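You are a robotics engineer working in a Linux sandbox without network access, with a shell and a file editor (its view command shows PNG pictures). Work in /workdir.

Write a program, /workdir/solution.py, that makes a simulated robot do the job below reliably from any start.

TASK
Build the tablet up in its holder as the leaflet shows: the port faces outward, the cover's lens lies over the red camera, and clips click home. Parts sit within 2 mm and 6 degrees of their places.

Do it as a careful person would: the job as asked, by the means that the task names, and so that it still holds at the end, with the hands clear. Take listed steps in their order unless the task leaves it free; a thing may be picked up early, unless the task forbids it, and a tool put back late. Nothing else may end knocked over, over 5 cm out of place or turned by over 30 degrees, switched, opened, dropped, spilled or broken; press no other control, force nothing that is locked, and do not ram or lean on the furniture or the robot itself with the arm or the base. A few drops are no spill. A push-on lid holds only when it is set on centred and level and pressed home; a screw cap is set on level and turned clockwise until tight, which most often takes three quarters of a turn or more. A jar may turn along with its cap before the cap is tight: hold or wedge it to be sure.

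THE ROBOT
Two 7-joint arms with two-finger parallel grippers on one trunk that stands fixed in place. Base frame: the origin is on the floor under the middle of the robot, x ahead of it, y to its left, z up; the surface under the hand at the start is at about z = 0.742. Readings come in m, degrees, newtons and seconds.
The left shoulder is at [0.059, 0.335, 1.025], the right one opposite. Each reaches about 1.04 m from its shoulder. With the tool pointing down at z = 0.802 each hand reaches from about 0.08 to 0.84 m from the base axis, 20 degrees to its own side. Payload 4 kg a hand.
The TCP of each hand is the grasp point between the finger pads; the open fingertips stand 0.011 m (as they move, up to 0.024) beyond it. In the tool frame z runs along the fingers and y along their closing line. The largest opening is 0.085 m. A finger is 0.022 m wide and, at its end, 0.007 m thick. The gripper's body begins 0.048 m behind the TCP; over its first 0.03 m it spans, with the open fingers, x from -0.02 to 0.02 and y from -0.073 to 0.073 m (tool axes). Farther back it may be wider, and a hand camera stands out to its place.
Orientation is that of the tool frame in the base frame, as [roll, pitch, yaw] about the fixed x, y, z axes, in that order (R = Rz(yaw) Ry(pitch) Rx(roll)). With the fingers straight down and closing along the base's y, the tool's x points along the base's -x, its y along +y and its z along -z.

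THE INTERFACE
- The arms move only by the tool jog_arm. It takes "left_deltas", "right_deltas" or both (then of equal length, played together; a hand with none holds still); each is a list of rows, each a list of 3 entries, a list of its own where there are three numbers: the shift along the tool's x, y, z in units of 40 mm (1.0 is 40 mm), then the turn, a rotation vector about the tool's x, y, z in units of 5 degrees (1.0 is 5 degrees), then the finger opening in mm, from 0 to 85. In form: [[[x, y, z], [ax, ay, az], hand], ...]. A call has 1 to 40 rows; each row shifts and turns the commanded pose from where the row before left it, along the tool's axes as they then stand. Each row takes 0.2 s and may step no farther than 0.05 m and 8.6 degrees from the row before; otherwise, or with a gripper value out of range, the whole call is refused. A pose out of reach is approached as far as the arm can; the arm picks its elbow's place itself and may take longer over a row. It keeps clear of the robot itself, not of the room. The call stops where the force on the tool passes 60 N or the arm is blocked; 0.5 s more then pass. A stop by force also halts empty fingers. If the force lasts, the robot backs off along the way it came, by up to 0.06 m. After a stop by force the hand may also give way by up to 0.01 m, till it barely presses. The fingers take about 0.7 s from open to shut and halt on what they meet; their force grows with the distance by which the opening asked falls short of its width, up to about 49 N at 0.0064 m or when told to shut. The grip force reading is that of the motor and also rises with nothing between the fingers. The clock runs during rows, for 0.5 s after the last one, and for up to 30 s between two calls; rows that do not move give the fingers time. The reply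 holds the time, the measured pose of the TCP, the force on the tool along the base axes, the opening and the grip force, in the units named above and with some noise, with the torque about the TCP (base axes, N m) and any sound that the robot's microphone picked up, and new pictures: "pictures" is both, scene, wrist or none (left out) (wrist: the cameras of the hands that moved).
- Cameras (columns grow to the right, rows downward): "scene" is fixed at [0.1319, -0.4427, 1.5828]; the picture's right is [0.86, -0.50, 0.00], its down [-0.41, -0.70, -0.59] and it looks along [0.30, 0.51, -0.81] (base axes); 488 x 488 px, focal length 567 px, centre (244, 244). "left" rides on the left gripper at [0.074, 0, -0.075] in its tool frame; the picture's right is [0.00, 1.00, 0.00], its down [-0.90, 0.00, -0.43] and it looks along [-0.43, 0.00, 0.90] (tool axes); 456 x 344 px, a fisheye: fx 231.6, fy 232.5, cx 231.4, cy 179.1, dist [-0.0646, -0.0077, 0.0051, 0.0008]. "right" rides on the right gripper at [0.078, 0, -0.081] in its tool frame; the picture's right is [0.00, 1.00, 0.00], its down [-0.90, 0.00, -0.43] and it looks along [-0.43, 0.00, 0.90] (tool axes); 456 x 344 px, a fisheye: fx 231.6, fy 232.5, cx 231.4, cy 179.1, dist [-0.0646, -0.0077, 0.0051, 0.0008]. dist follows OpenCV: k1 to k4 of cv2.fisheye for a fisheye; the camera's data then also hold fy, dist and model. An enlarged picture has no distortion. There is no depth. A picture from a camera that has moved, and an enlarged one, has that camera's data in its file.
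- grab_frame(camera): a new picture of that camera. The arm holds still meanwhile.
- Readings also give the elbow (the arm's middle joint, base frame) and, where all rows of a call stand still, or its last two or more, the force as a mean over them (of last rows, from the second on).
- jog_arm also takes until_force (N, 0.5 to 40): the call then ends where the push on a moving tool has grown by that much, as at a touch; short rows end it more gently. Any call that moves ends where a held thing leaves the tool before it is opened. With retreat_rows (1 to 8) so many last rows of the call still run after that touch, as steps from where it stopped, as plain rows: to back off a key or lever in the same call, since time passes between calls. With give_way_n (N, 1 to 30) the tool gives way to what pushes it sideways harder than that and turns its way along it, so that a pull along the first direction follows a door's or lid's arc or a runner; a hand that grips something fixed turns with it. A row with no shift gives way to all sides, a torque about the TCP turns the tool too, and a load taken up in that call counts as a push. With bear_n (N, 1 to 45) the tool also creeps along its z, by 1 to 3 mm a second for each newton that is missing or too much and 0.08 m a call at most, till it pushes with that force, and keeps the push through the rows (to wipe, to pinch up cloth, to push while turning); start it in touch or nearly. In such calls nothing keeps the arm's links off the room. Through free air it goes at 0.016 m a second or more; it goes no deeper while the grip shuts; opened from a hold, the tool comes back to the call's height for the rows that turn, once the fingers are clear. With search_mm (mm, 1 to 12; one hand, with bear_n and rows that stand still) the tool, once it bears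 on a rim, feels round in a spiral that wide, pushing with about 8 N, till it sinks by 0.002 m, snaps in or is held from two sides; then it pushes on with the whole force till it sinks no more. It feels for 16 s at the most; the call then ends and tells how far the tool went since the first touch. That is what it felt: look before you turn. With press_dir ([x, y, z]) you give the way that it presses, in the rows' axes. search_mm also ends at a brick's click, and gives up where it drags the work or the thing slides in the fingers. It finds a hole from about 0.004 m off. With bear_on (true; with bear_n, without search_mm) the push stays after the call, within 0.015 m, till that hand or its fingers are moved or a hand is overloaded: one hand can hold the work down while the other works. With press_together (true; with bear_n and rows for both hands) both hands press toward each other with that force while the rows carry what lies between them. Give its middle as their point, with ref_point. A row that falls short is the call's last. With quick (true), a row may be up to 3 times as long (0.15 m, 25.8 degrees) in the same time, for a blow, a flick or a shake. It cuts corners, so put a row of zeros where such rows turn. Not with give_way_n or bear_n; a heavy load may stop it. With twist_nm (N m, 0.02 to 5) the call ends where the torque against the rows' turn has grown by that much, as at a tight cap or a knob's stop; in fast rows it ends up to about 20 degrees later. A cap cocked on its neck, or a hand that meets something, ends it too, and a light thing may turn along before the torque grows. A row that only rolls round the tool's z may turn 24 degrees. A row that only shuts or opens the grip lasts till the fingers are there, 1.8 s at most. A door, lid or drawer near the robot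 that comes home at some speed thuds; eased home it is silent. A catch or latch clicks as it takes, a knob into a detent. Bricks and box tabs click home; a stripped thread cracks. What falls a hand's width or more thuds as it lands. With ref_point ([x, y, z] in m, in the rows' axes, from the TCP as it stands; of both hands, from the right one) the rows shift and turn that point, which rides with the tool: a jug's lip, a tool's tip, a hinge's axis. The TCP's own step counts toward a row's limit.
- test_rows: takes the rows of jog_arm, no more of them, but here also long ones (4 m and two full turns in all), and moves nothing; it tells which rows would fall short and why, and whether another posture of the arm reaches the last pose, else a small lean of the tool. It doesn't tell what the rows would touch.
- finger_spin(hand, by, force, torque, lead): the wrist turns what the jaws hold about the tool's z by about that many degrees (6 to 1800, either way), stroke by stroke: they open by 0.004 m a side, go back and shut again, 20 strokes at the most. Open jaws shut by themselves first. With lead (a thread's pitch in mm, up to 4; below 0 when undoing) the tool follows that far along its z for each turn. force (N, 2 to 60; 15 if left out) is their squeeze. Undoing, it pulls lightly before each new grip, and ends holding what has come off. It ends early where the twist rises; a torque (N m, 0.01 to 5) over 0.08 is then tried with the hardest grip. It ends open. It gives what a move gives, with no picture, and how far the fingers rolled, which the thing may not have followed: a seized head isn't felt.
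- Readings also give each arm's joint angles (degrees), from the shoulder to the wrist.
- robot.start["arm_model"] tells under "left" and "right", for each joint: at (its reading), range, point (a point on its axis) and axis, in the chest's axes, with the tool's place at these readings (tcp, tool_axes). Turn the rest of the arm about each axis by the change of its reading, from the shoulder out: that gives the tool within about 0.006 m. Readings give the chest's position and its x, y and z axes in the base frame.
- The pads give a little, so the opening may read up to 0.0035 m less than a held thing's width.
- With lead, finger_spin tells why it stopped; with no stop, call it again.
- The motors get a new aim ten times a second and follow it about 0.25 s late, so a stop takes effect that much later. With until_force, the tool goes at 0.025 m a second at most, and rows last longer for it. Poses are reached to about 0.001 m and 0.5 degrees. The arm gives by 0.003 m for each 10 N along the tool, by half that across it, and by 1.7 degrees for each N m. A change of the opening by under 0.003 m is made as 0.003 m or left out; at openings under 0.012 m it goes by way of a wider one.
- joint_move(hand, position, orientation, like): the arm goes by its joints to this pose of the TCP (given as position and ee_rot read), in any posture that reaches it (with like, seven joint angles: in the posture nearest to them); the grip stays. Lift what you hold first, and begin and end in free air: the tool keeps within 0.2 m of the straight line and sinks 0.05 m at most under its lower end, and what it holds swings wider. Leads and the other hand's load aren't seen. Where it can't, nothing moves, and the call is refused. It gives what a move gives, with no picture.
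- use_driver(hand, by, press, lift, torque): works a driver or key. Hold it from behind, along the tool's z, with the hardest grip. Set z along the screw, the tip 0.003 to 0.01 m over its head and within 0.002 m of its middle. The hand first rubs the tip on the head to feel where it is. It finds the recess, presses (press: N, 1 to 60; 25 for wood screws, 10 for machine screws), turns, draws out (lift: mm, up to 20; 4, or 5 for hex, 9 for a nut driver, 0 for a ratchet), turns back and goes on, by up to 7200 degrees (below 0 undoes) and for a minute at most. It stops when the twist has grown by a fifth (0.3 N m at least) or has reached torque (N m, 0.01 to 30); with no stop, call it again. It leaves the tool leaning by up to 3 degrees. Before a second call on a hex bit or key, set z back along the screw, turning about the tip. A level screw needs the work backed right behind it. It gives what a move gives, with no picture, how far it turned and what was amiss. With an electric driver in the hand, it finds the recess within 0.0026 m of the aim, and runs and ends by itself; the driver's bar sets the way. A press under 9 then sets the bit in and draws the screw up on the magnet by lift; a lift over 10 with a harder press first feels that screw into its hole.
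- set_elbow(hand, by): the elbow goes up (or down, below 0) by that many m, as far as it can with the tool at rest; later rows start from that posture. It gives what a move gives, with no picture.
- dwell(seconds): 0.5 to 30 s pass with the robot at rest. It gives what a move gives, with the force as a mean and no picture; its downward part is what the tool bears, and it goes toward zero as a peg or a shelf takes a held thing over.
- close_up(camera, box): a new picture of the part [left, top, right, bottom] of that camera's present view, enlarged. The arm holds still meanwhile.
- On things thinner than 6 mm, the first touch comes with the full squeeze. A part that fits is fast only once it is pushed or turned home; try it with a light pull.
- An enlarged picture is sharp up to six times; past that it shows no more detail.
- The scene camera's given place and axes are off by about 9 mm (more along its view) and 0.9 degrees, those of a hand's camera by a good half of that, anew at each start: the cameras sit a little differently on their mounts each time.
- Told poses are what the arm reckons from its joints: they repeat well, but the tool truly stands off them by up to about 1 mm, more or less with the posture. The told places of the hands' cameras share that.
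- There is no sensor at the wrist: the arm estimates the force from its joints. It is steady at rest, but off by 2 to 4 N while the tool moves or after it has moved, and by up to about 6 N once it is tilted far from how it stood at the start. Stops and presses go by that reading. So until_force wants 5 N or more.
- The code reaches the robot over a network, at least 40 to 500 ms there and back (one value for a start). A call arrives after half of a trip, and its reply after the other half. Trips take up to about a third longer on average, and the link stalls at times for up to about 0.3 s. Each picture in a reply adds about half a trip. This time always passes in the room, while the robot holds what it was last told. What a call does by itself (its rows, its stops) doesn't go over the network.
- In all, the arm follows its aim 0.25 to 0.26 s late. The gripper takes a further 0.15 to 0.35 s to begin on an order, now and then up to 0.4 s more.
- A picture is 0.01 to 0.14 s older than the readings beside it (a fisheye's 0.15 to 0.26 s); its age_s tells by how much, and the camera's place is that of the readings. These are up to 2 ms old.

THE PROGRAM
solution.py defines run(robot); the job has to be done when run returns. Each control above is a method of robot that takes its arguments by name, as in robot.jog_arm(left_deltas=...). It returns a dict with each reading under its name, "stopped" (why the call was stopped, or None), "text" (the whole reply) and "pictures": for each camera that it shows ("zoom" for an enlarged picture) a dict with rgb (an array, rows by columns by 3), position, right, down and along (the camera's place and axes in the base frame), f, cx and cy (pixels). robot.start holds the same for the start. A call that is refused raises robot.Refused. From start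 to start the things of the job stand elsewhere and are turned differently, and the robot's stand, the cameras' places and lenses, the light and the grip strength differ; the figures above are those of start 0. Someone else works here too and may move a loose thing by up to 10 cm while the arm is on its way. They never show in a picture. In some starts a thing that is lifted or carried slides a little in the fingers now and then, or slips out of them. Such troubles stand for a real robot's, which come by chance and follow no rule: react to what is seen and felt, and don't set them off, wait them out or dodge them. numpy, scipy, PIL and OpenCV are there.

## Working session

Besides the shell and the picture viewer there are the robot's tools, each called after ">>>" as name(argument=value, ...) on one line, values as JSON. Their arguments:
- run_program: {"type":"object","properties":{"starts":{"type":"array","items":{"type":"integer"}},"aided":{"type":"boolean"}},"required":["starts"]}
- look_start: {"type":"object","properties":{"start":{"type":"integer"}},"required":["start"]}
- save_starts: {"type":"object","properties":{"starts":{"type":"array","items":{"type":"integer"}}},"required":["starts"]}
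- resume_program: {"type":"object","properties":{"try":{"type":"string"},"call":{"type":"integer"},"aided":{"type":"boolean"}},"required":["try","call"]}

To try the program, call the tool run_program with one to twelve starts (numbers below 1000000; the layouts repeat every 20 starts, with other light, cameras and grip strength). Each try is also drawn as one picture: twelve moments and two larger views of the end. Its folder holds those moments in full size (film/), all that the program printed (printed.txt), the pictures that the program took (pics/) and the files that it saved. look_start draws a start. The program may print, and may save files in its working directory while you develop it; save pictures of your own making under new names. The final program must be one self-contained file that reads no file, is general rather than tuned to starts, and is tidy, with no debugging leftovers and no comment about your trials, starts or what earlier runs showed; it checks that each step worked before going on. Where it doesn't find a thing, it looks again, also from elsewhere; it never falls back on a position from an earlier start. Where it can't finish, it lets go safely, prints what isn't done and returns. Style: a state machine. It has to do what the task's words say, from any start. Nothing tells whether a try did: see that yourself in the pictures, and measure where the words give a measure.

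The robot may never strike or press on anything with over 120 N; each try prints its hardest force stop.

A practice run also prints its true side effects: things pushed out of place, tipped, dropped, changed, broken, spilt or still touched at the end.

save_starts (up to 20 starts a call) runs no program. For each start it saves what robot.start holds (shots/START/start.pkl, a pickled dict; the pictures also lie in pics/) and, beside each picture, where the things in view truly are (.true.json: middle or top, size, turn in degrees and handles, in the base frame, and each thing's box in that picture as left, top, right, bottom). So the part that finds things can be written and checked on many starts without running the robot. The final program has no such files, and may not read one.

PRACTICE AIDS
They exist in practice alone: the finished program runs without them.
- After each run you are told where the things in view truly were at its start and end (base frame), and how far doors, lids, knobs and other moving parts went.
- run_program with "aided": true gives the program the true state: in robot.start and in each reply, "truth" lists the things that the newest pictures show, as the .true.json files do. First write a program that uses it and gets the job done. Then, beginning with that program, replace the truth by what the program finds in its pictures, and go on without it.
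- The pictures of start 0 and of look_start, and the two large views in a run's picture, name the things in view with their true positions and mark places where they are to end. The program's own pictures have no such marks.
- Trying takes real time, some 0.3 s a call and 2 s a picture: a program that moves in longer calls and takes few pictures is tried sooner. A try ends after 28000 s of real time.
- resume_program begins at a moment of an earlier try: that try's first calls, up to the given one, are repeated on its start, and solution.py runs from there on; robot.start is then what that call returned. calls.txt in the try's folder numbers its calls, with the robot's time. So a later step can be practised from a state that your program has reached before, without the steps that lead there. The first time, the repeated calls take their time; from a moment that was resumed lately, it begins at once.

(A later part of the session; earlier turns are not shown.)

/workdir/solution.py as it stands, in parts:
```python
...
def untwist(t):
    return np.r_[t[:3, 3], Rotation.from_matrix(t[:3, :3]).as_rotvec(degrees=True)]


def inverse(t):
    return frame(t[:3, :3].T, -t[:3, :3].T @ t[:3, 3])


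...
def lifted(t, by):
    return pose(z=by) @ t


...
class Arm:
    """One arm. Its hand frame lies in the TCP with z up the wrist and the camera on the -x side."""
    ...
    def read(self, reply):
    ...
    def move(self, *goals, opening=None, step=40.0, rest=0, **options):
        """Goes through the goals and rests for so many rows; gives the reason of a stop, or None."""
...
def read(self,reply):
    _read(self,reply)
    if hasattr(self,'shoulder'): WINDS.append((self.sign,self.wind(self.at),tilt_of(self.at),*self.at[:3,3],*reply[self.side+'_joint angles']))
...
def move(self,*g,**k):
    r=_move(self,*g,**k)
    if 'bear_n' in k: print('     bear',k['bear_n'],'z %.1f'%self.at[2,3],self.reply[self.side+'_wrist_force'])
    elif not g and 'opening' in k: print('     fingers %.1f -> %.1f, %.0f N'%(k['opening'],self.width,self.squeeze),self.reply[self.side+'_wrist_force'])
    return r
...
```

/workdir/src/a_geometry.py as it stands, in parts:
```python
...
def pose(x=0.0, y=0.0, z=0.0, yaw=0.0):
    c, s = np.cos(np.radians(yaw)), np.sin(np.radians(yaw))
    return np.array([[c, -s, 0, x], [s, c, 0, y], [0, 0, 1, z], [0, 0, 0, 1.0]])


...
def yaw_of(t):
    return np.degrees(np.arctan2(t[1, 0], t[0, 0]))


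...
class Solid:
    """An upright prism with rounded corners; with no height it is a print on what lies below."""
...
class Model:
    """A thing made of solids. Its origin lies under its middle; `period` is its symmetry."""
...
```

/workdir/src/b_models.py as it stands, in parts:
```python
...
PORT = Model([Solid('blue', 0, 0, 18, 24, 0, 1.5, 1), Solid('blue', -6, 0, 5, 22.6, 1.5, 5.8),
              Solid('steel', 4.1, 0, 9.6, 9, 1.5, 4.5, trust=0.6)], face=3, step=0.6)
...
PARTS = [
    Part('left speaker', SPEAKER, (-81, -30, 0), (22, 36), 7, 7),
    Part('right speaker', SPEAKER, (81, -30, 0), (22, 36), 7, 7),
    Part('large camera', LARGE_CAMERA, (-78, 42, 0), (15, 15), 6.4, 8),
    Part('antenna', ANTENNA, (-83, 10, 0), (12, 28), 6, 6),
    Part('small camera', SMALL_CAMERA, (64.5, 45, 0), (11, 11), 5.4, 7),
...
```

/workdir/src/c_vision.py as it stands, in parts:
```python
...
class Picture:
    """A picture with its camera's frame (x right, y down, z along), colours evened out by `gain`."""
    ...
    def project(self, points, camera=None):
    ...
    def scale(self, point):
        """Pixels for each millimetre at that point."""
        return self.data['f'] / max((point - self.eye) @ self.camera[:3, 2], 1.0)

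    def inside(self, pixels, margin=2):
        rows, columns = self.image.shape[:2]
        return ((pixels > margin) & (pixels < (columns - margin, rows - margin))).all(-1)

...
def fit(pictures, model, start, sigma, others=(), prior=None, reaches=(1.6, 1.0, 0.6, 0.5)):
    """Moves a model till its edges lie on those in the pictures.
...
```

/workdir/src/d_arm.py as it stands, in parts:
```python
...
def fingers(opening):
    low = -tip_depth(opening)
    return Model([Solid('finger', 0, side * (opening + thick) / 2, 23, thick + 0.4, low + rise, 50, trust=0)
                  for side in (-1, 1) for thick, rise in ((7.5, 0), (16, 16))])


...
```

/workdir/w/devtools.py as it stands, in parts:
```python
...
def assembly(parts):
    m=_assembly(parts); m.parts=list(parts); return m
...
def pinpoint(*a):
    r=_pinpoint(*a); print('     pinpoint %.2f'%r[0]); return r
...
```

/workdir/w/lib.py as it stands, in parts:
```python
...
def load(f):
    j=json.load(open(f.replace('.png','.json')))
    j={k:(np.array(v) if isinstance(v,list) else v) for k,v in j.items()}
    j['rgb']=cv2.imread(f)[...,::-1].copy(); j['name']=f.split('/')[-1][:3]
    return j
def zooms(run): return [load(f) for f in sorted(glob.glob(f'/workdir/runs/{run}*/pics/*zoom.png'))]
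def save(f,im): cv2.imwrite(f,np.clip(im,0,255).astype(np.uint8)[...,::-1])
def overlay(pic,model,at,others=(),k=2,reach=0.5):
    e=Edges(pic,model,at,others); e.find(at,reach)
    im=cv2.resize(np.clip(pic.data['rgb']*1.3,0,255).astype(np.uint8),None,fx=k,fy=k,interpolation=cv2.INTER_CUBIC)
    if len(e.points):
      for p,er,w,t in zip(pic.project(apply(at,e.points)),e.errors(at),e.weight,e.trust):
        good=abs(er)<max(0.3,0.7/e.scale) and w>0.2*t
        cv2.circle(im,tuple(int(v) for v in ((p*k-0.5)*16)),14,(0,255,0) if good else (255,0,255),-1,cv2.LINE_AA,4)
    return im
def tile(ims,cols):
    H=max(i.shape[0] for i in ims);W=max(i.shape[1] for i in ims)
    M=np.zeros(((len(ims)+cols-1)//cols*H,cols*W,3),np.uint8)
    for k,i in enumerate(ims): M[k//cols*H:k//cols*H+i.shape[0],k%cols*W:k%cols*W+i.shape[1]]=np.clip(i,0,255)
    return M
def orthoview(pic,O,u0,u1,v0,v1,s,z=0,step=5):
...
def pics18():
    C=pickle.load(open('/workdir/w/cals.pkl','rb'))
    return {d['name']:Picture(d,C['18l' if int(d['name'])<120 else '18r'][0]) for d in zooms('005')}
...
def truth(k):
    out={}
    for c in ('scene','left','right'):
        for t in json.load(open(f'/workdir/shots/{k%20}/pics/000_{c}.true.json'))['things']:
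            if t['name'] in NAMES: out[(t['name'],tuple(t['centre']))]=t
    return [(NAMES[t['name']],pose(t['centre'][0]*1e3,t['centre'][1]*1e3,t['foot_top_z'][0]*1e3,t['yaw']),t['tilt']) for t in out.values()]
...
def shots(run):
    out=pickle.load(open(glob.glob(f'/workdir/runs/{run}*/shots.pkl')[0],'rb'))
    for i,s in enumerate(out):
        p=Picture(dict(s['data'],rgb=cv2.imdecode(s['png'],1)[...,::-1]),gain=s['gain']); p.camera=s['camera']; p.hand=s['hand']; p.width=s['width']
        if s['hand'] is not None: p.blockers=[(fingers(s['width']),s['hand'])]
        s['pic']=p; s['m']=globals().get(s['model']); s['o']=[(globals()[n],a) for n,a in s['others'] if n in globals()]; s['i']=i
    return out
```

```bash
cd /workdir && cat >> w/lib.py <<'EOF'
class Log:
    def __init__(s,run):
        s.dir=glob.glob(f'/workdir/runs/{run}*')[0]; s.L=pickle.load(open(s.dir+'/log.pkl','rb')); s.shots=s.L['shots']; s.cache={}
    def pic(s,i):
        if i not in s.cache:
            d=s.L['pics'][i]; p=Picture(dict(d['data'],rgb=cv2.imdecode(d['png'],1)[...,::-1]),gain=d['gain']); p.camera=d['camera']; p.hand=d['hand']; p.width=d['width']
            if d['hand'] is not None: p.blockers=[(fingers(d['width']),d['hand'])]
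            s.cache[i]=p
        return s.cache[i]
    def model(s,n):
        if isinstance(n,str): return globals()[n]
        k=tuple(n)
        if k not in s.cache: s.cache[k]=assembly([PARTS[i] for i in n])
        return s.cache[k]
    def get(s,i):
        h=s.shots[i]; return [s.pic(k) for k in h['pics']],s.model(h['model']),h['at'],[(s.model(n),a) for n,a in h['others']]
def label(im,t):
    im=np.ascontiguousarray(im); cv2.putText(im,t,(4,16),0,0.55,(255,255,0),1,cv2.LINE_AA); return im
EOF
cat > w/v.py <<'EOF'
# v.py RUN cols size idx...   (idx: shot numbers, a-b ranges; pN raw picture; suffix r = no overlay)
from lib import *
import sys
L=Log(sys.argv[1]); cols,sz=int(sys.argv[2]),int(sys.argv[3]); ims=[]
for a in sys.argv[4:]:
    raw=a.endswith('r'); a=a.rstrip('r')
    if a[0]=='p':
        for i in range(int(a[1:].split('-')[0]),int(a[1:].split('-')[-1])+1): ims.append(label(cv2.resize(L.pic(i).data['rgb'],(sz,sz),interpolation=cv2.INTER_AREA),'p%d'%i))
        continue
    for i in range(int(a.split('-')[0]),int(a.split('-')[-1])+1):
        P,m,at,o=L.get(i)
        im=np.clip(P[-1].data['rgb']*1.2,0,255).astype(np.uint8) if raw else overlay(P[-1],m,at,o)
        ims.append(label(cv2.resize(im,(sz,sz),interpolation=cv2.INTER_AREA if im.shape[0]>sz else cv2.INTER_CUBIC),'%d %s'%(i,L.shots[i]['tag'])))
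save('/workdir/w/a.png',tile(ims,cols))
EOF
cd w && python3 v.py 015_start3 3 480 137r 137 138r 142r 143r 150r 146r 149r 182r
```

```text
(no output)
```

View /workdir/w/a.png

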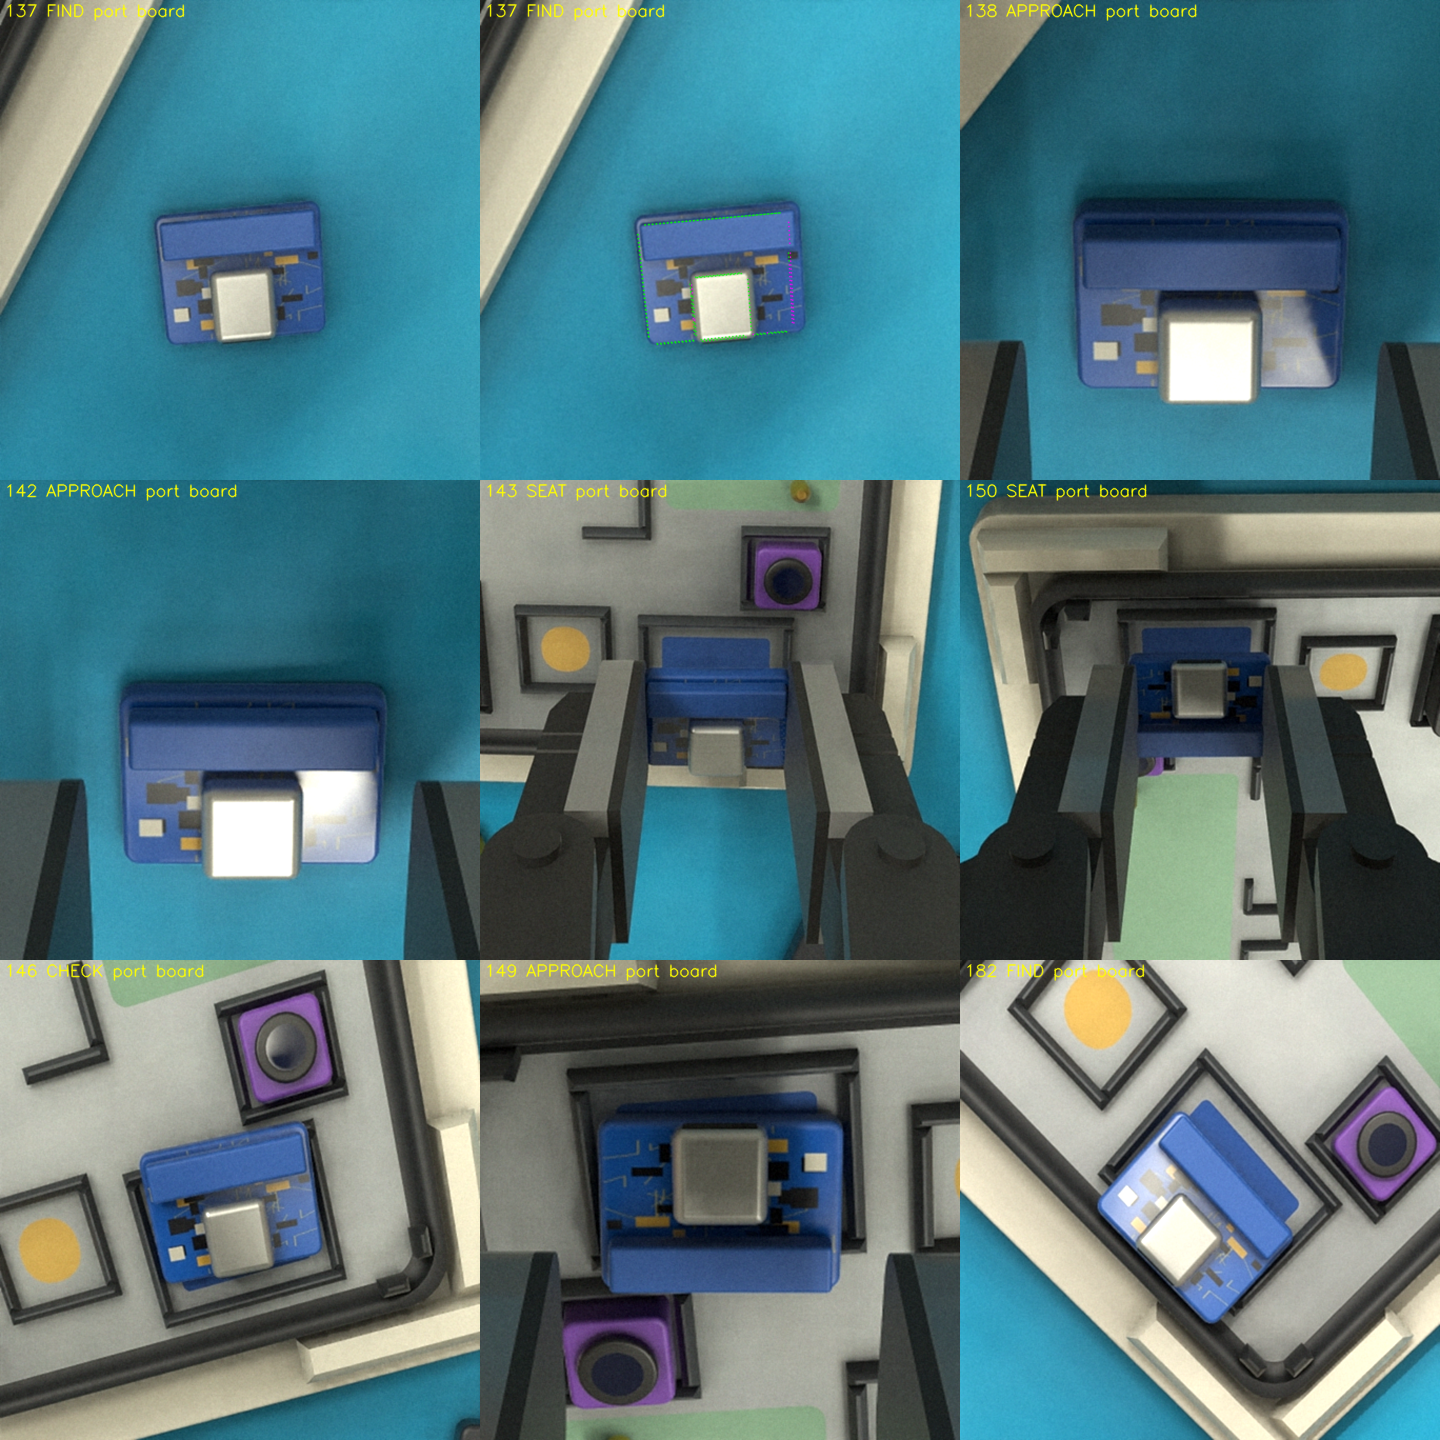

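```bash
cd /workdir/w && cat > t4.py <<'EOF'
from lib import *
L=Log('015_start3')
P,m,at,o=L.get(137); p=P[0]
sc,a=pinpoint(p,PORT,pose(420,61.3,742.1,128)); a,q=fit([p],PORT,a,(3,3,0.02,0.05,0.05,5)); print(sc,q,a[:3,3],yaw_of(a))
ims=[orthoview(p,a,-12,12,-14,14,24,1.5,2)]
for run in ('005','002','003'):
    Z=pics18().values() if run=='005' else [Picture(d) for d in zooms(run)]
    k=18 if run=='005' else 0
    t=[a for n,a,_ in truth(k) if n=='PORT'][0]
    c=[(q.scale(t[:3,3]),q) for q in Z if q.inside(q.project(t[:3,3]),30)]
    if not c: continue
    s,q=max(c,key=lambda c:c[0]); print(run,s)
    sc,a=pinpoint(q,PORT,t); print(sc)
    ims.append(orthoview(q,a,-12,12,-14,14,24,1.5,0))
save('a.png',tile(ims,3))
EOF
python3 t4.py
```

```text
0.50284743309021 0.5038058991436727 [419.54  60.94 742.1 ] 124.44384261393914
005 10.133059053961402
0.35855793952941895
```

View /workdir/w/a.png

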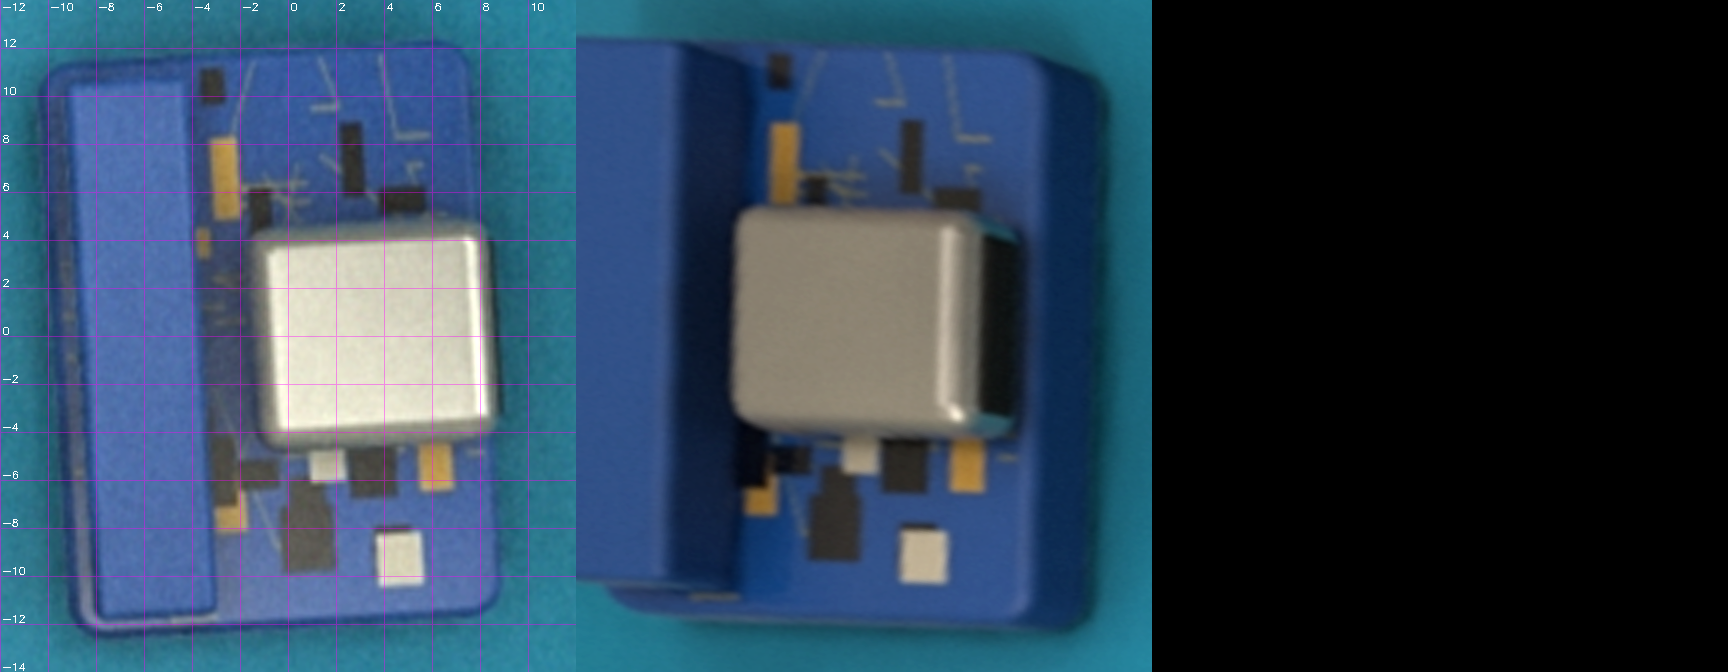

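```bash
cd /workdir/w && cat > t4.py <<'EOF'
from lib import *
L=Log('015_start3')
P,m,at,o=L.get(137); p=P[0]
OUT=Model([Solid('blue',0,0,18,24,0,1.2,1.5)],step=0.6)
a=pose(419.54,60.94,742.1,124.44)@pose(-0.85,-0.1,0,3)
a,q=fit([p],OUT,a,(3,3,0.02,0.05,0.05,5),reaches=(0.6,0.5,0.5)); print(q,a[:3,3],yaw_of(a))
ims=[orthoview(p,a,-11,11,-13,13,30,z,2) for z in (1.6,)]
p2=L.get(138)[0][1]
ims+=[orthoview(p2,a,-11,11,-13,13,30,z,2) for z in (1.6,)]
save('a.png',tile(ims,2))
EOF
python3 t4.py
```

```text
0.5637254901960784 [419.89  60.31 742.1 ] 127.99267553728468
```

View /workdir/w/a.png

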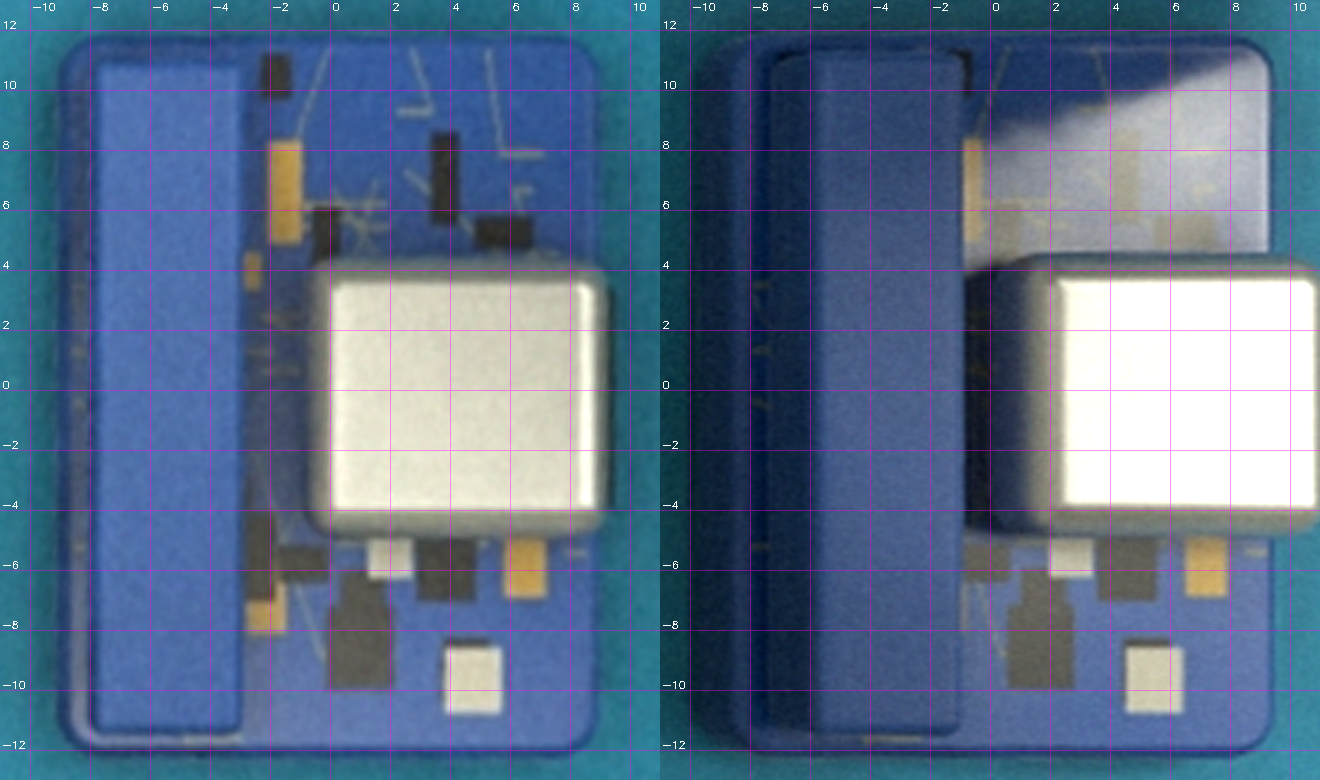

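```bash
cd /workdir && cat > w/x6.py <<'EOF'

def run(robot):
    import time
    np.set_printoptions(suppress=True,precision=2,linewidth=170)
    arm=Arm(robot,'left'); rng=np.random.default_rng(0)
    for side,s in (('right',-1),('left',1)):
        r=robot.joint_move(hand=side,position=[0.35,0.5*s,1.05],orientation=[180,0,180+50*s],like=[-35,5,0,101,0,74,160]); print(r['time'],r[side+'_joint angles'],r[side+'_position'],r[side+'_ee_rot'],r['stopped'])
    arm.read(r); aim=pose(350,500,1050,50); print(untwist(inverse(aim)@arm.at))
    def go(goal,**k):
        nonlocal aim
        arm.at=aim; st=arm.move(goal,**k); aim=goal
        return (inverse(pose(*goal[:3,3]))@arm.at)[:3,3],untwist(inverse(goal)@arm.at)[3:],st
    for base in (pose(520,100,900,0),pose(560,-40,880,90),pose(350,100,860,20)):
        print('far',*go(base,rest=3))
        for k in range(3): print(' still',*go(base,rest=2))
        for k in range(6): print(' down',*go(lifted(base,-1.5*(k+1)),rest=2))
        for k in range(6): print(' slow',*go(lifted(base,-9-4*(k+1)),step=1))
        b=aim
        for k in range(8): print(' side',*go(pose(*rng.normal(0,0.5,2))@b,rest=2))
EOF
cat src/[a-e]_*.py w/x6.py > solution.py
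```

```text
(no output)
```

>>> run_program(starts=[4], aided=true)

```text
start 4: the program ran to its end; ended at 122 s after 74 calls; force stops 0; side effects: none; picture: runs/016_start4/film.png
truly, at the start (base frame, m): tablet speaker middle [0.412, 0.198, 0.745], turned -68.0 degrees; tablet speaker middle [0.342, 0.217, 0.745], turned 142.0 degrees; antenna block middle [0.263, 0.348, 0.743], turned -152.0 degrees; vibration motor middle [0.364, 0.032, 0.745], turned -162.0 degrees; charging port board middle [0.462, -0.054, 0.745], turned -94.0 degrees; large camera middle [0.373, -0.001, 0.746], turned -4.0 degrees; small camera middle [0.305, 0.086, 0.745], turned -113.0 degrees; tablet main board middle [0.393, -0.095, 0.744], turned -90.0 degrees; tablet battery middle [0.324, -0.081, 0.745], turned -1.0 degrees; tablet battery middle [0.54, -0.061, 0.745], turned 95.0 degrees; battery bridge middle [0.265, -0.002, 0.742], turned -109.0 degrees; battery bridge middle [0.423, 0.098, 0.744], turned 140.0 degrees; shield can middle [0.356, 0.149, 0.744], turned -161.0 degrees; card reader middle [0.611, 0.176, 0.744], turned 73.0 degrees; modem module middle [0.284, -0.184, 0.744], turned -151.0 degrees; tablet back cover middle [0.512, 0.303, 0.753], turned 0.0 degrees
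truly, at the end (base frame, m): tablet speaker middle [0.412, 0.198, 0.745], turned -68.0 degrees; tablet speaker middle [0.342, 0.217, 0.745], turned 142.0 degrees; antenna block middle [0.263, 0.348, 0.743], turned -152.0 degrees; vibration motor middle [0.364, 0.032, 0.745], turned -162.0 degrees; charging port board middle [0.462, -0.054, 0.745], turned -94.0 degrees; large camera middle [0.373, -0.001, 0.746], turned -4.0 degrees; small camera middle [0.305, 0.086, 0.745], turned -113.0 degrees; tablet main board middle [0.393, -0.095, 0.744], turned -90.0 degrees; tablet battery middle [0.324, -0.081, 0.745], turned -1.0 degrees; tablet battery middle [0.54, -0.061, 0.745], turned 95.0 degrees; battery bridge middle [0.265, -0.002, 0.742], turned -109.0 degrees; battery bridge middle [0.423, 0.098, 0.744], turned 140.0 degrees; shield can middle [0.356, 0.149, 0.744], turned -161.0 degrees; card reader middle [0.611, 0.176, 0.744], turned 73.0 degrees; modem module middle [0.284, -0.184, 0.744], turned -151.0 degrees; tablet back cover middle [0.512, 0.303, 0.753], turned 0.0 degrees
0.1  0.2  0. ] None
 side [ 0.57 -0.08  0.2 ] [-0.1  0.2  0. ] None
 side [-0.35 -0.37  0.2 ] [-0.1  0.2  0. ] None
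 side [-0.15  0.33  0.1 ] [-0.1  0.2  0. ] None
 side [-0.19 -0.32  0.  ] [-0.1  0.2  0. ] None
 side [ 0.06  0.51 -0.1 ] [-0.1  0.2  0. ] None
 side [ 0.22  0.07 -0.1 ] [-0.1  0.2  0. ] None
far [ 0.3 -0.2  0.2] [ 0.2  0.1 -0.3] None
 still [ 0.3 -0.2  0.3] [ 0.2  0.1 -0.3] None
 still [ 0.3 -0.2  0.3] [ 0.2  0.1 -0.3] None
 still [ 0.3 -0.2  0.3] [ 0.2  0.1 -0.3] None
 down [0.3 0.  0.6] [ 0.2  0.1 -0.3] None
 down [ 0.2 -0.5 -0.4] [ 0.2  0.1 -0.3] None
 down [0.5 0.  0.2] [ 0.2  0.1 -0.3] None
 down [ 0.4 -0.1  0.9] [ 0.2  0.1 -0.3] None
 down [0.2 0.1 0.2] [ 0.2  0.1 -0.3] None
 down [-0.1 -0.1  0. ] [ 0.2  0.1 -0.3] None
 slow [-0.1  0.2 -0.1] [ 0.2  0.1 -0.3] None
 slow [0.1 0.  0.5] [ 0.2  0.1 -0.3] None
 slow [-0.1  0.1  0.4] [ 0.2  0.1 -0.3] None
 slow [-0.4  0.2  0.4] [ 0.2  0.1 -0.3] None
 slow [ 0.   0.  -0.1] [ 0.2  0.1 -0.3] None
 slow [-0.1  0.2 -0.1] [ 0.2  0.1 -0.3] None
 side [-0.73 -0.54  0.  ] [ 0.2  0.1 -0.3] None
 side [-0.21 -0.32 -0.1 ] [ 0.2  0.1 -0.3] None
 side [-0.44  0.22  0.  ] [ 0.2  0.1 -0.3] None
 side [-0.27  0.72 -0.2 ] [ 0.2  0.1 -0.3] None
 side [-0.35 -0.15  0.  ] [ 0.2  0.1 -0.3] None
 side [-0.43 -0.14 -0.1 ] [ 0.2  0.1 -0.3] None
 side [-0.67 -0.71 -0.2 ] [ 0.2  0.1 -0.3] None
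 side [-0.3 -0.5 -0.1] [ 0.2  0.1 -0.3] None
far [0.  0.3 0. ] [-0.1 -0.1  0.1] None
 still [ 0.   0.2 -0.1] [-0.1 -0.1  0.1] None
 still [ 0.   0.2 -0.1] [-0.1 -0.1  0.1] None
 still [ 0.   0.2 -0.1] [-0.1 -0.1  0.1] None
 down [-0.2  0.2  0.4] [-0.1 -0.1  0.1] None
 down [-0.1  0.2 -0.1] [-0.1 -0.1  0.1] None
 down [-0.2  0.   0.2] [-0.1 -0.1  0.1] None
 down [-0.2 -0.1 -0.3] [-0.1 -0.1  0.1] None
 down [-0.1  0.   0.1] [-0.1 -0.1  0.1] None
 down [-0.2  0.1 -0.3] [-0.1 -0.1  0.1] None
 slow [-0.4  0.7 -0.1] [-0.1 -0.1  0.1] None
 slow [-0.1  0.5 -0.6] [-0.1 -0.1  0.1] None
 slow [-0.1  0.5 -0.2] [-0.1 -0.1  0.1] None
 slow [ 0.4  0.1 -0.2] [-0.1 -0.1  0.1] None
 slow [-0.6  0.4 -0.2] [-0.1 -0.1  0.1] None
 slow [-0.4 -0.1 -0.1] [-0.1 -0.1 -0. ] None
 side [-0.22 -0.37  0.1 ] [-0.1 -0.1  0.1] None
 side [-0.41 -0.28  0.1 ] [-0.1 -0.1  0.1] None
 side [ 0.03 -0.04  0.1 ] [-0.1 -0.1  0.1] None
 side [ 0.21  0.05 -0.1 ] [-0.1 -0.1  0.1] None
 side [-0.17  0.24 -0.1 ] [-0.1 -0.1  0.1] None
 side [-0.47  0.51 -0.1 ] [-0.1 -0.1  0.1] None
 side [-0.53  0.56 -0.2 ] [-0.1 -0.1  0.1] None
 side [-0.03  0.12 -0.3 ] [-0.1 -0.1  0.1] None
```

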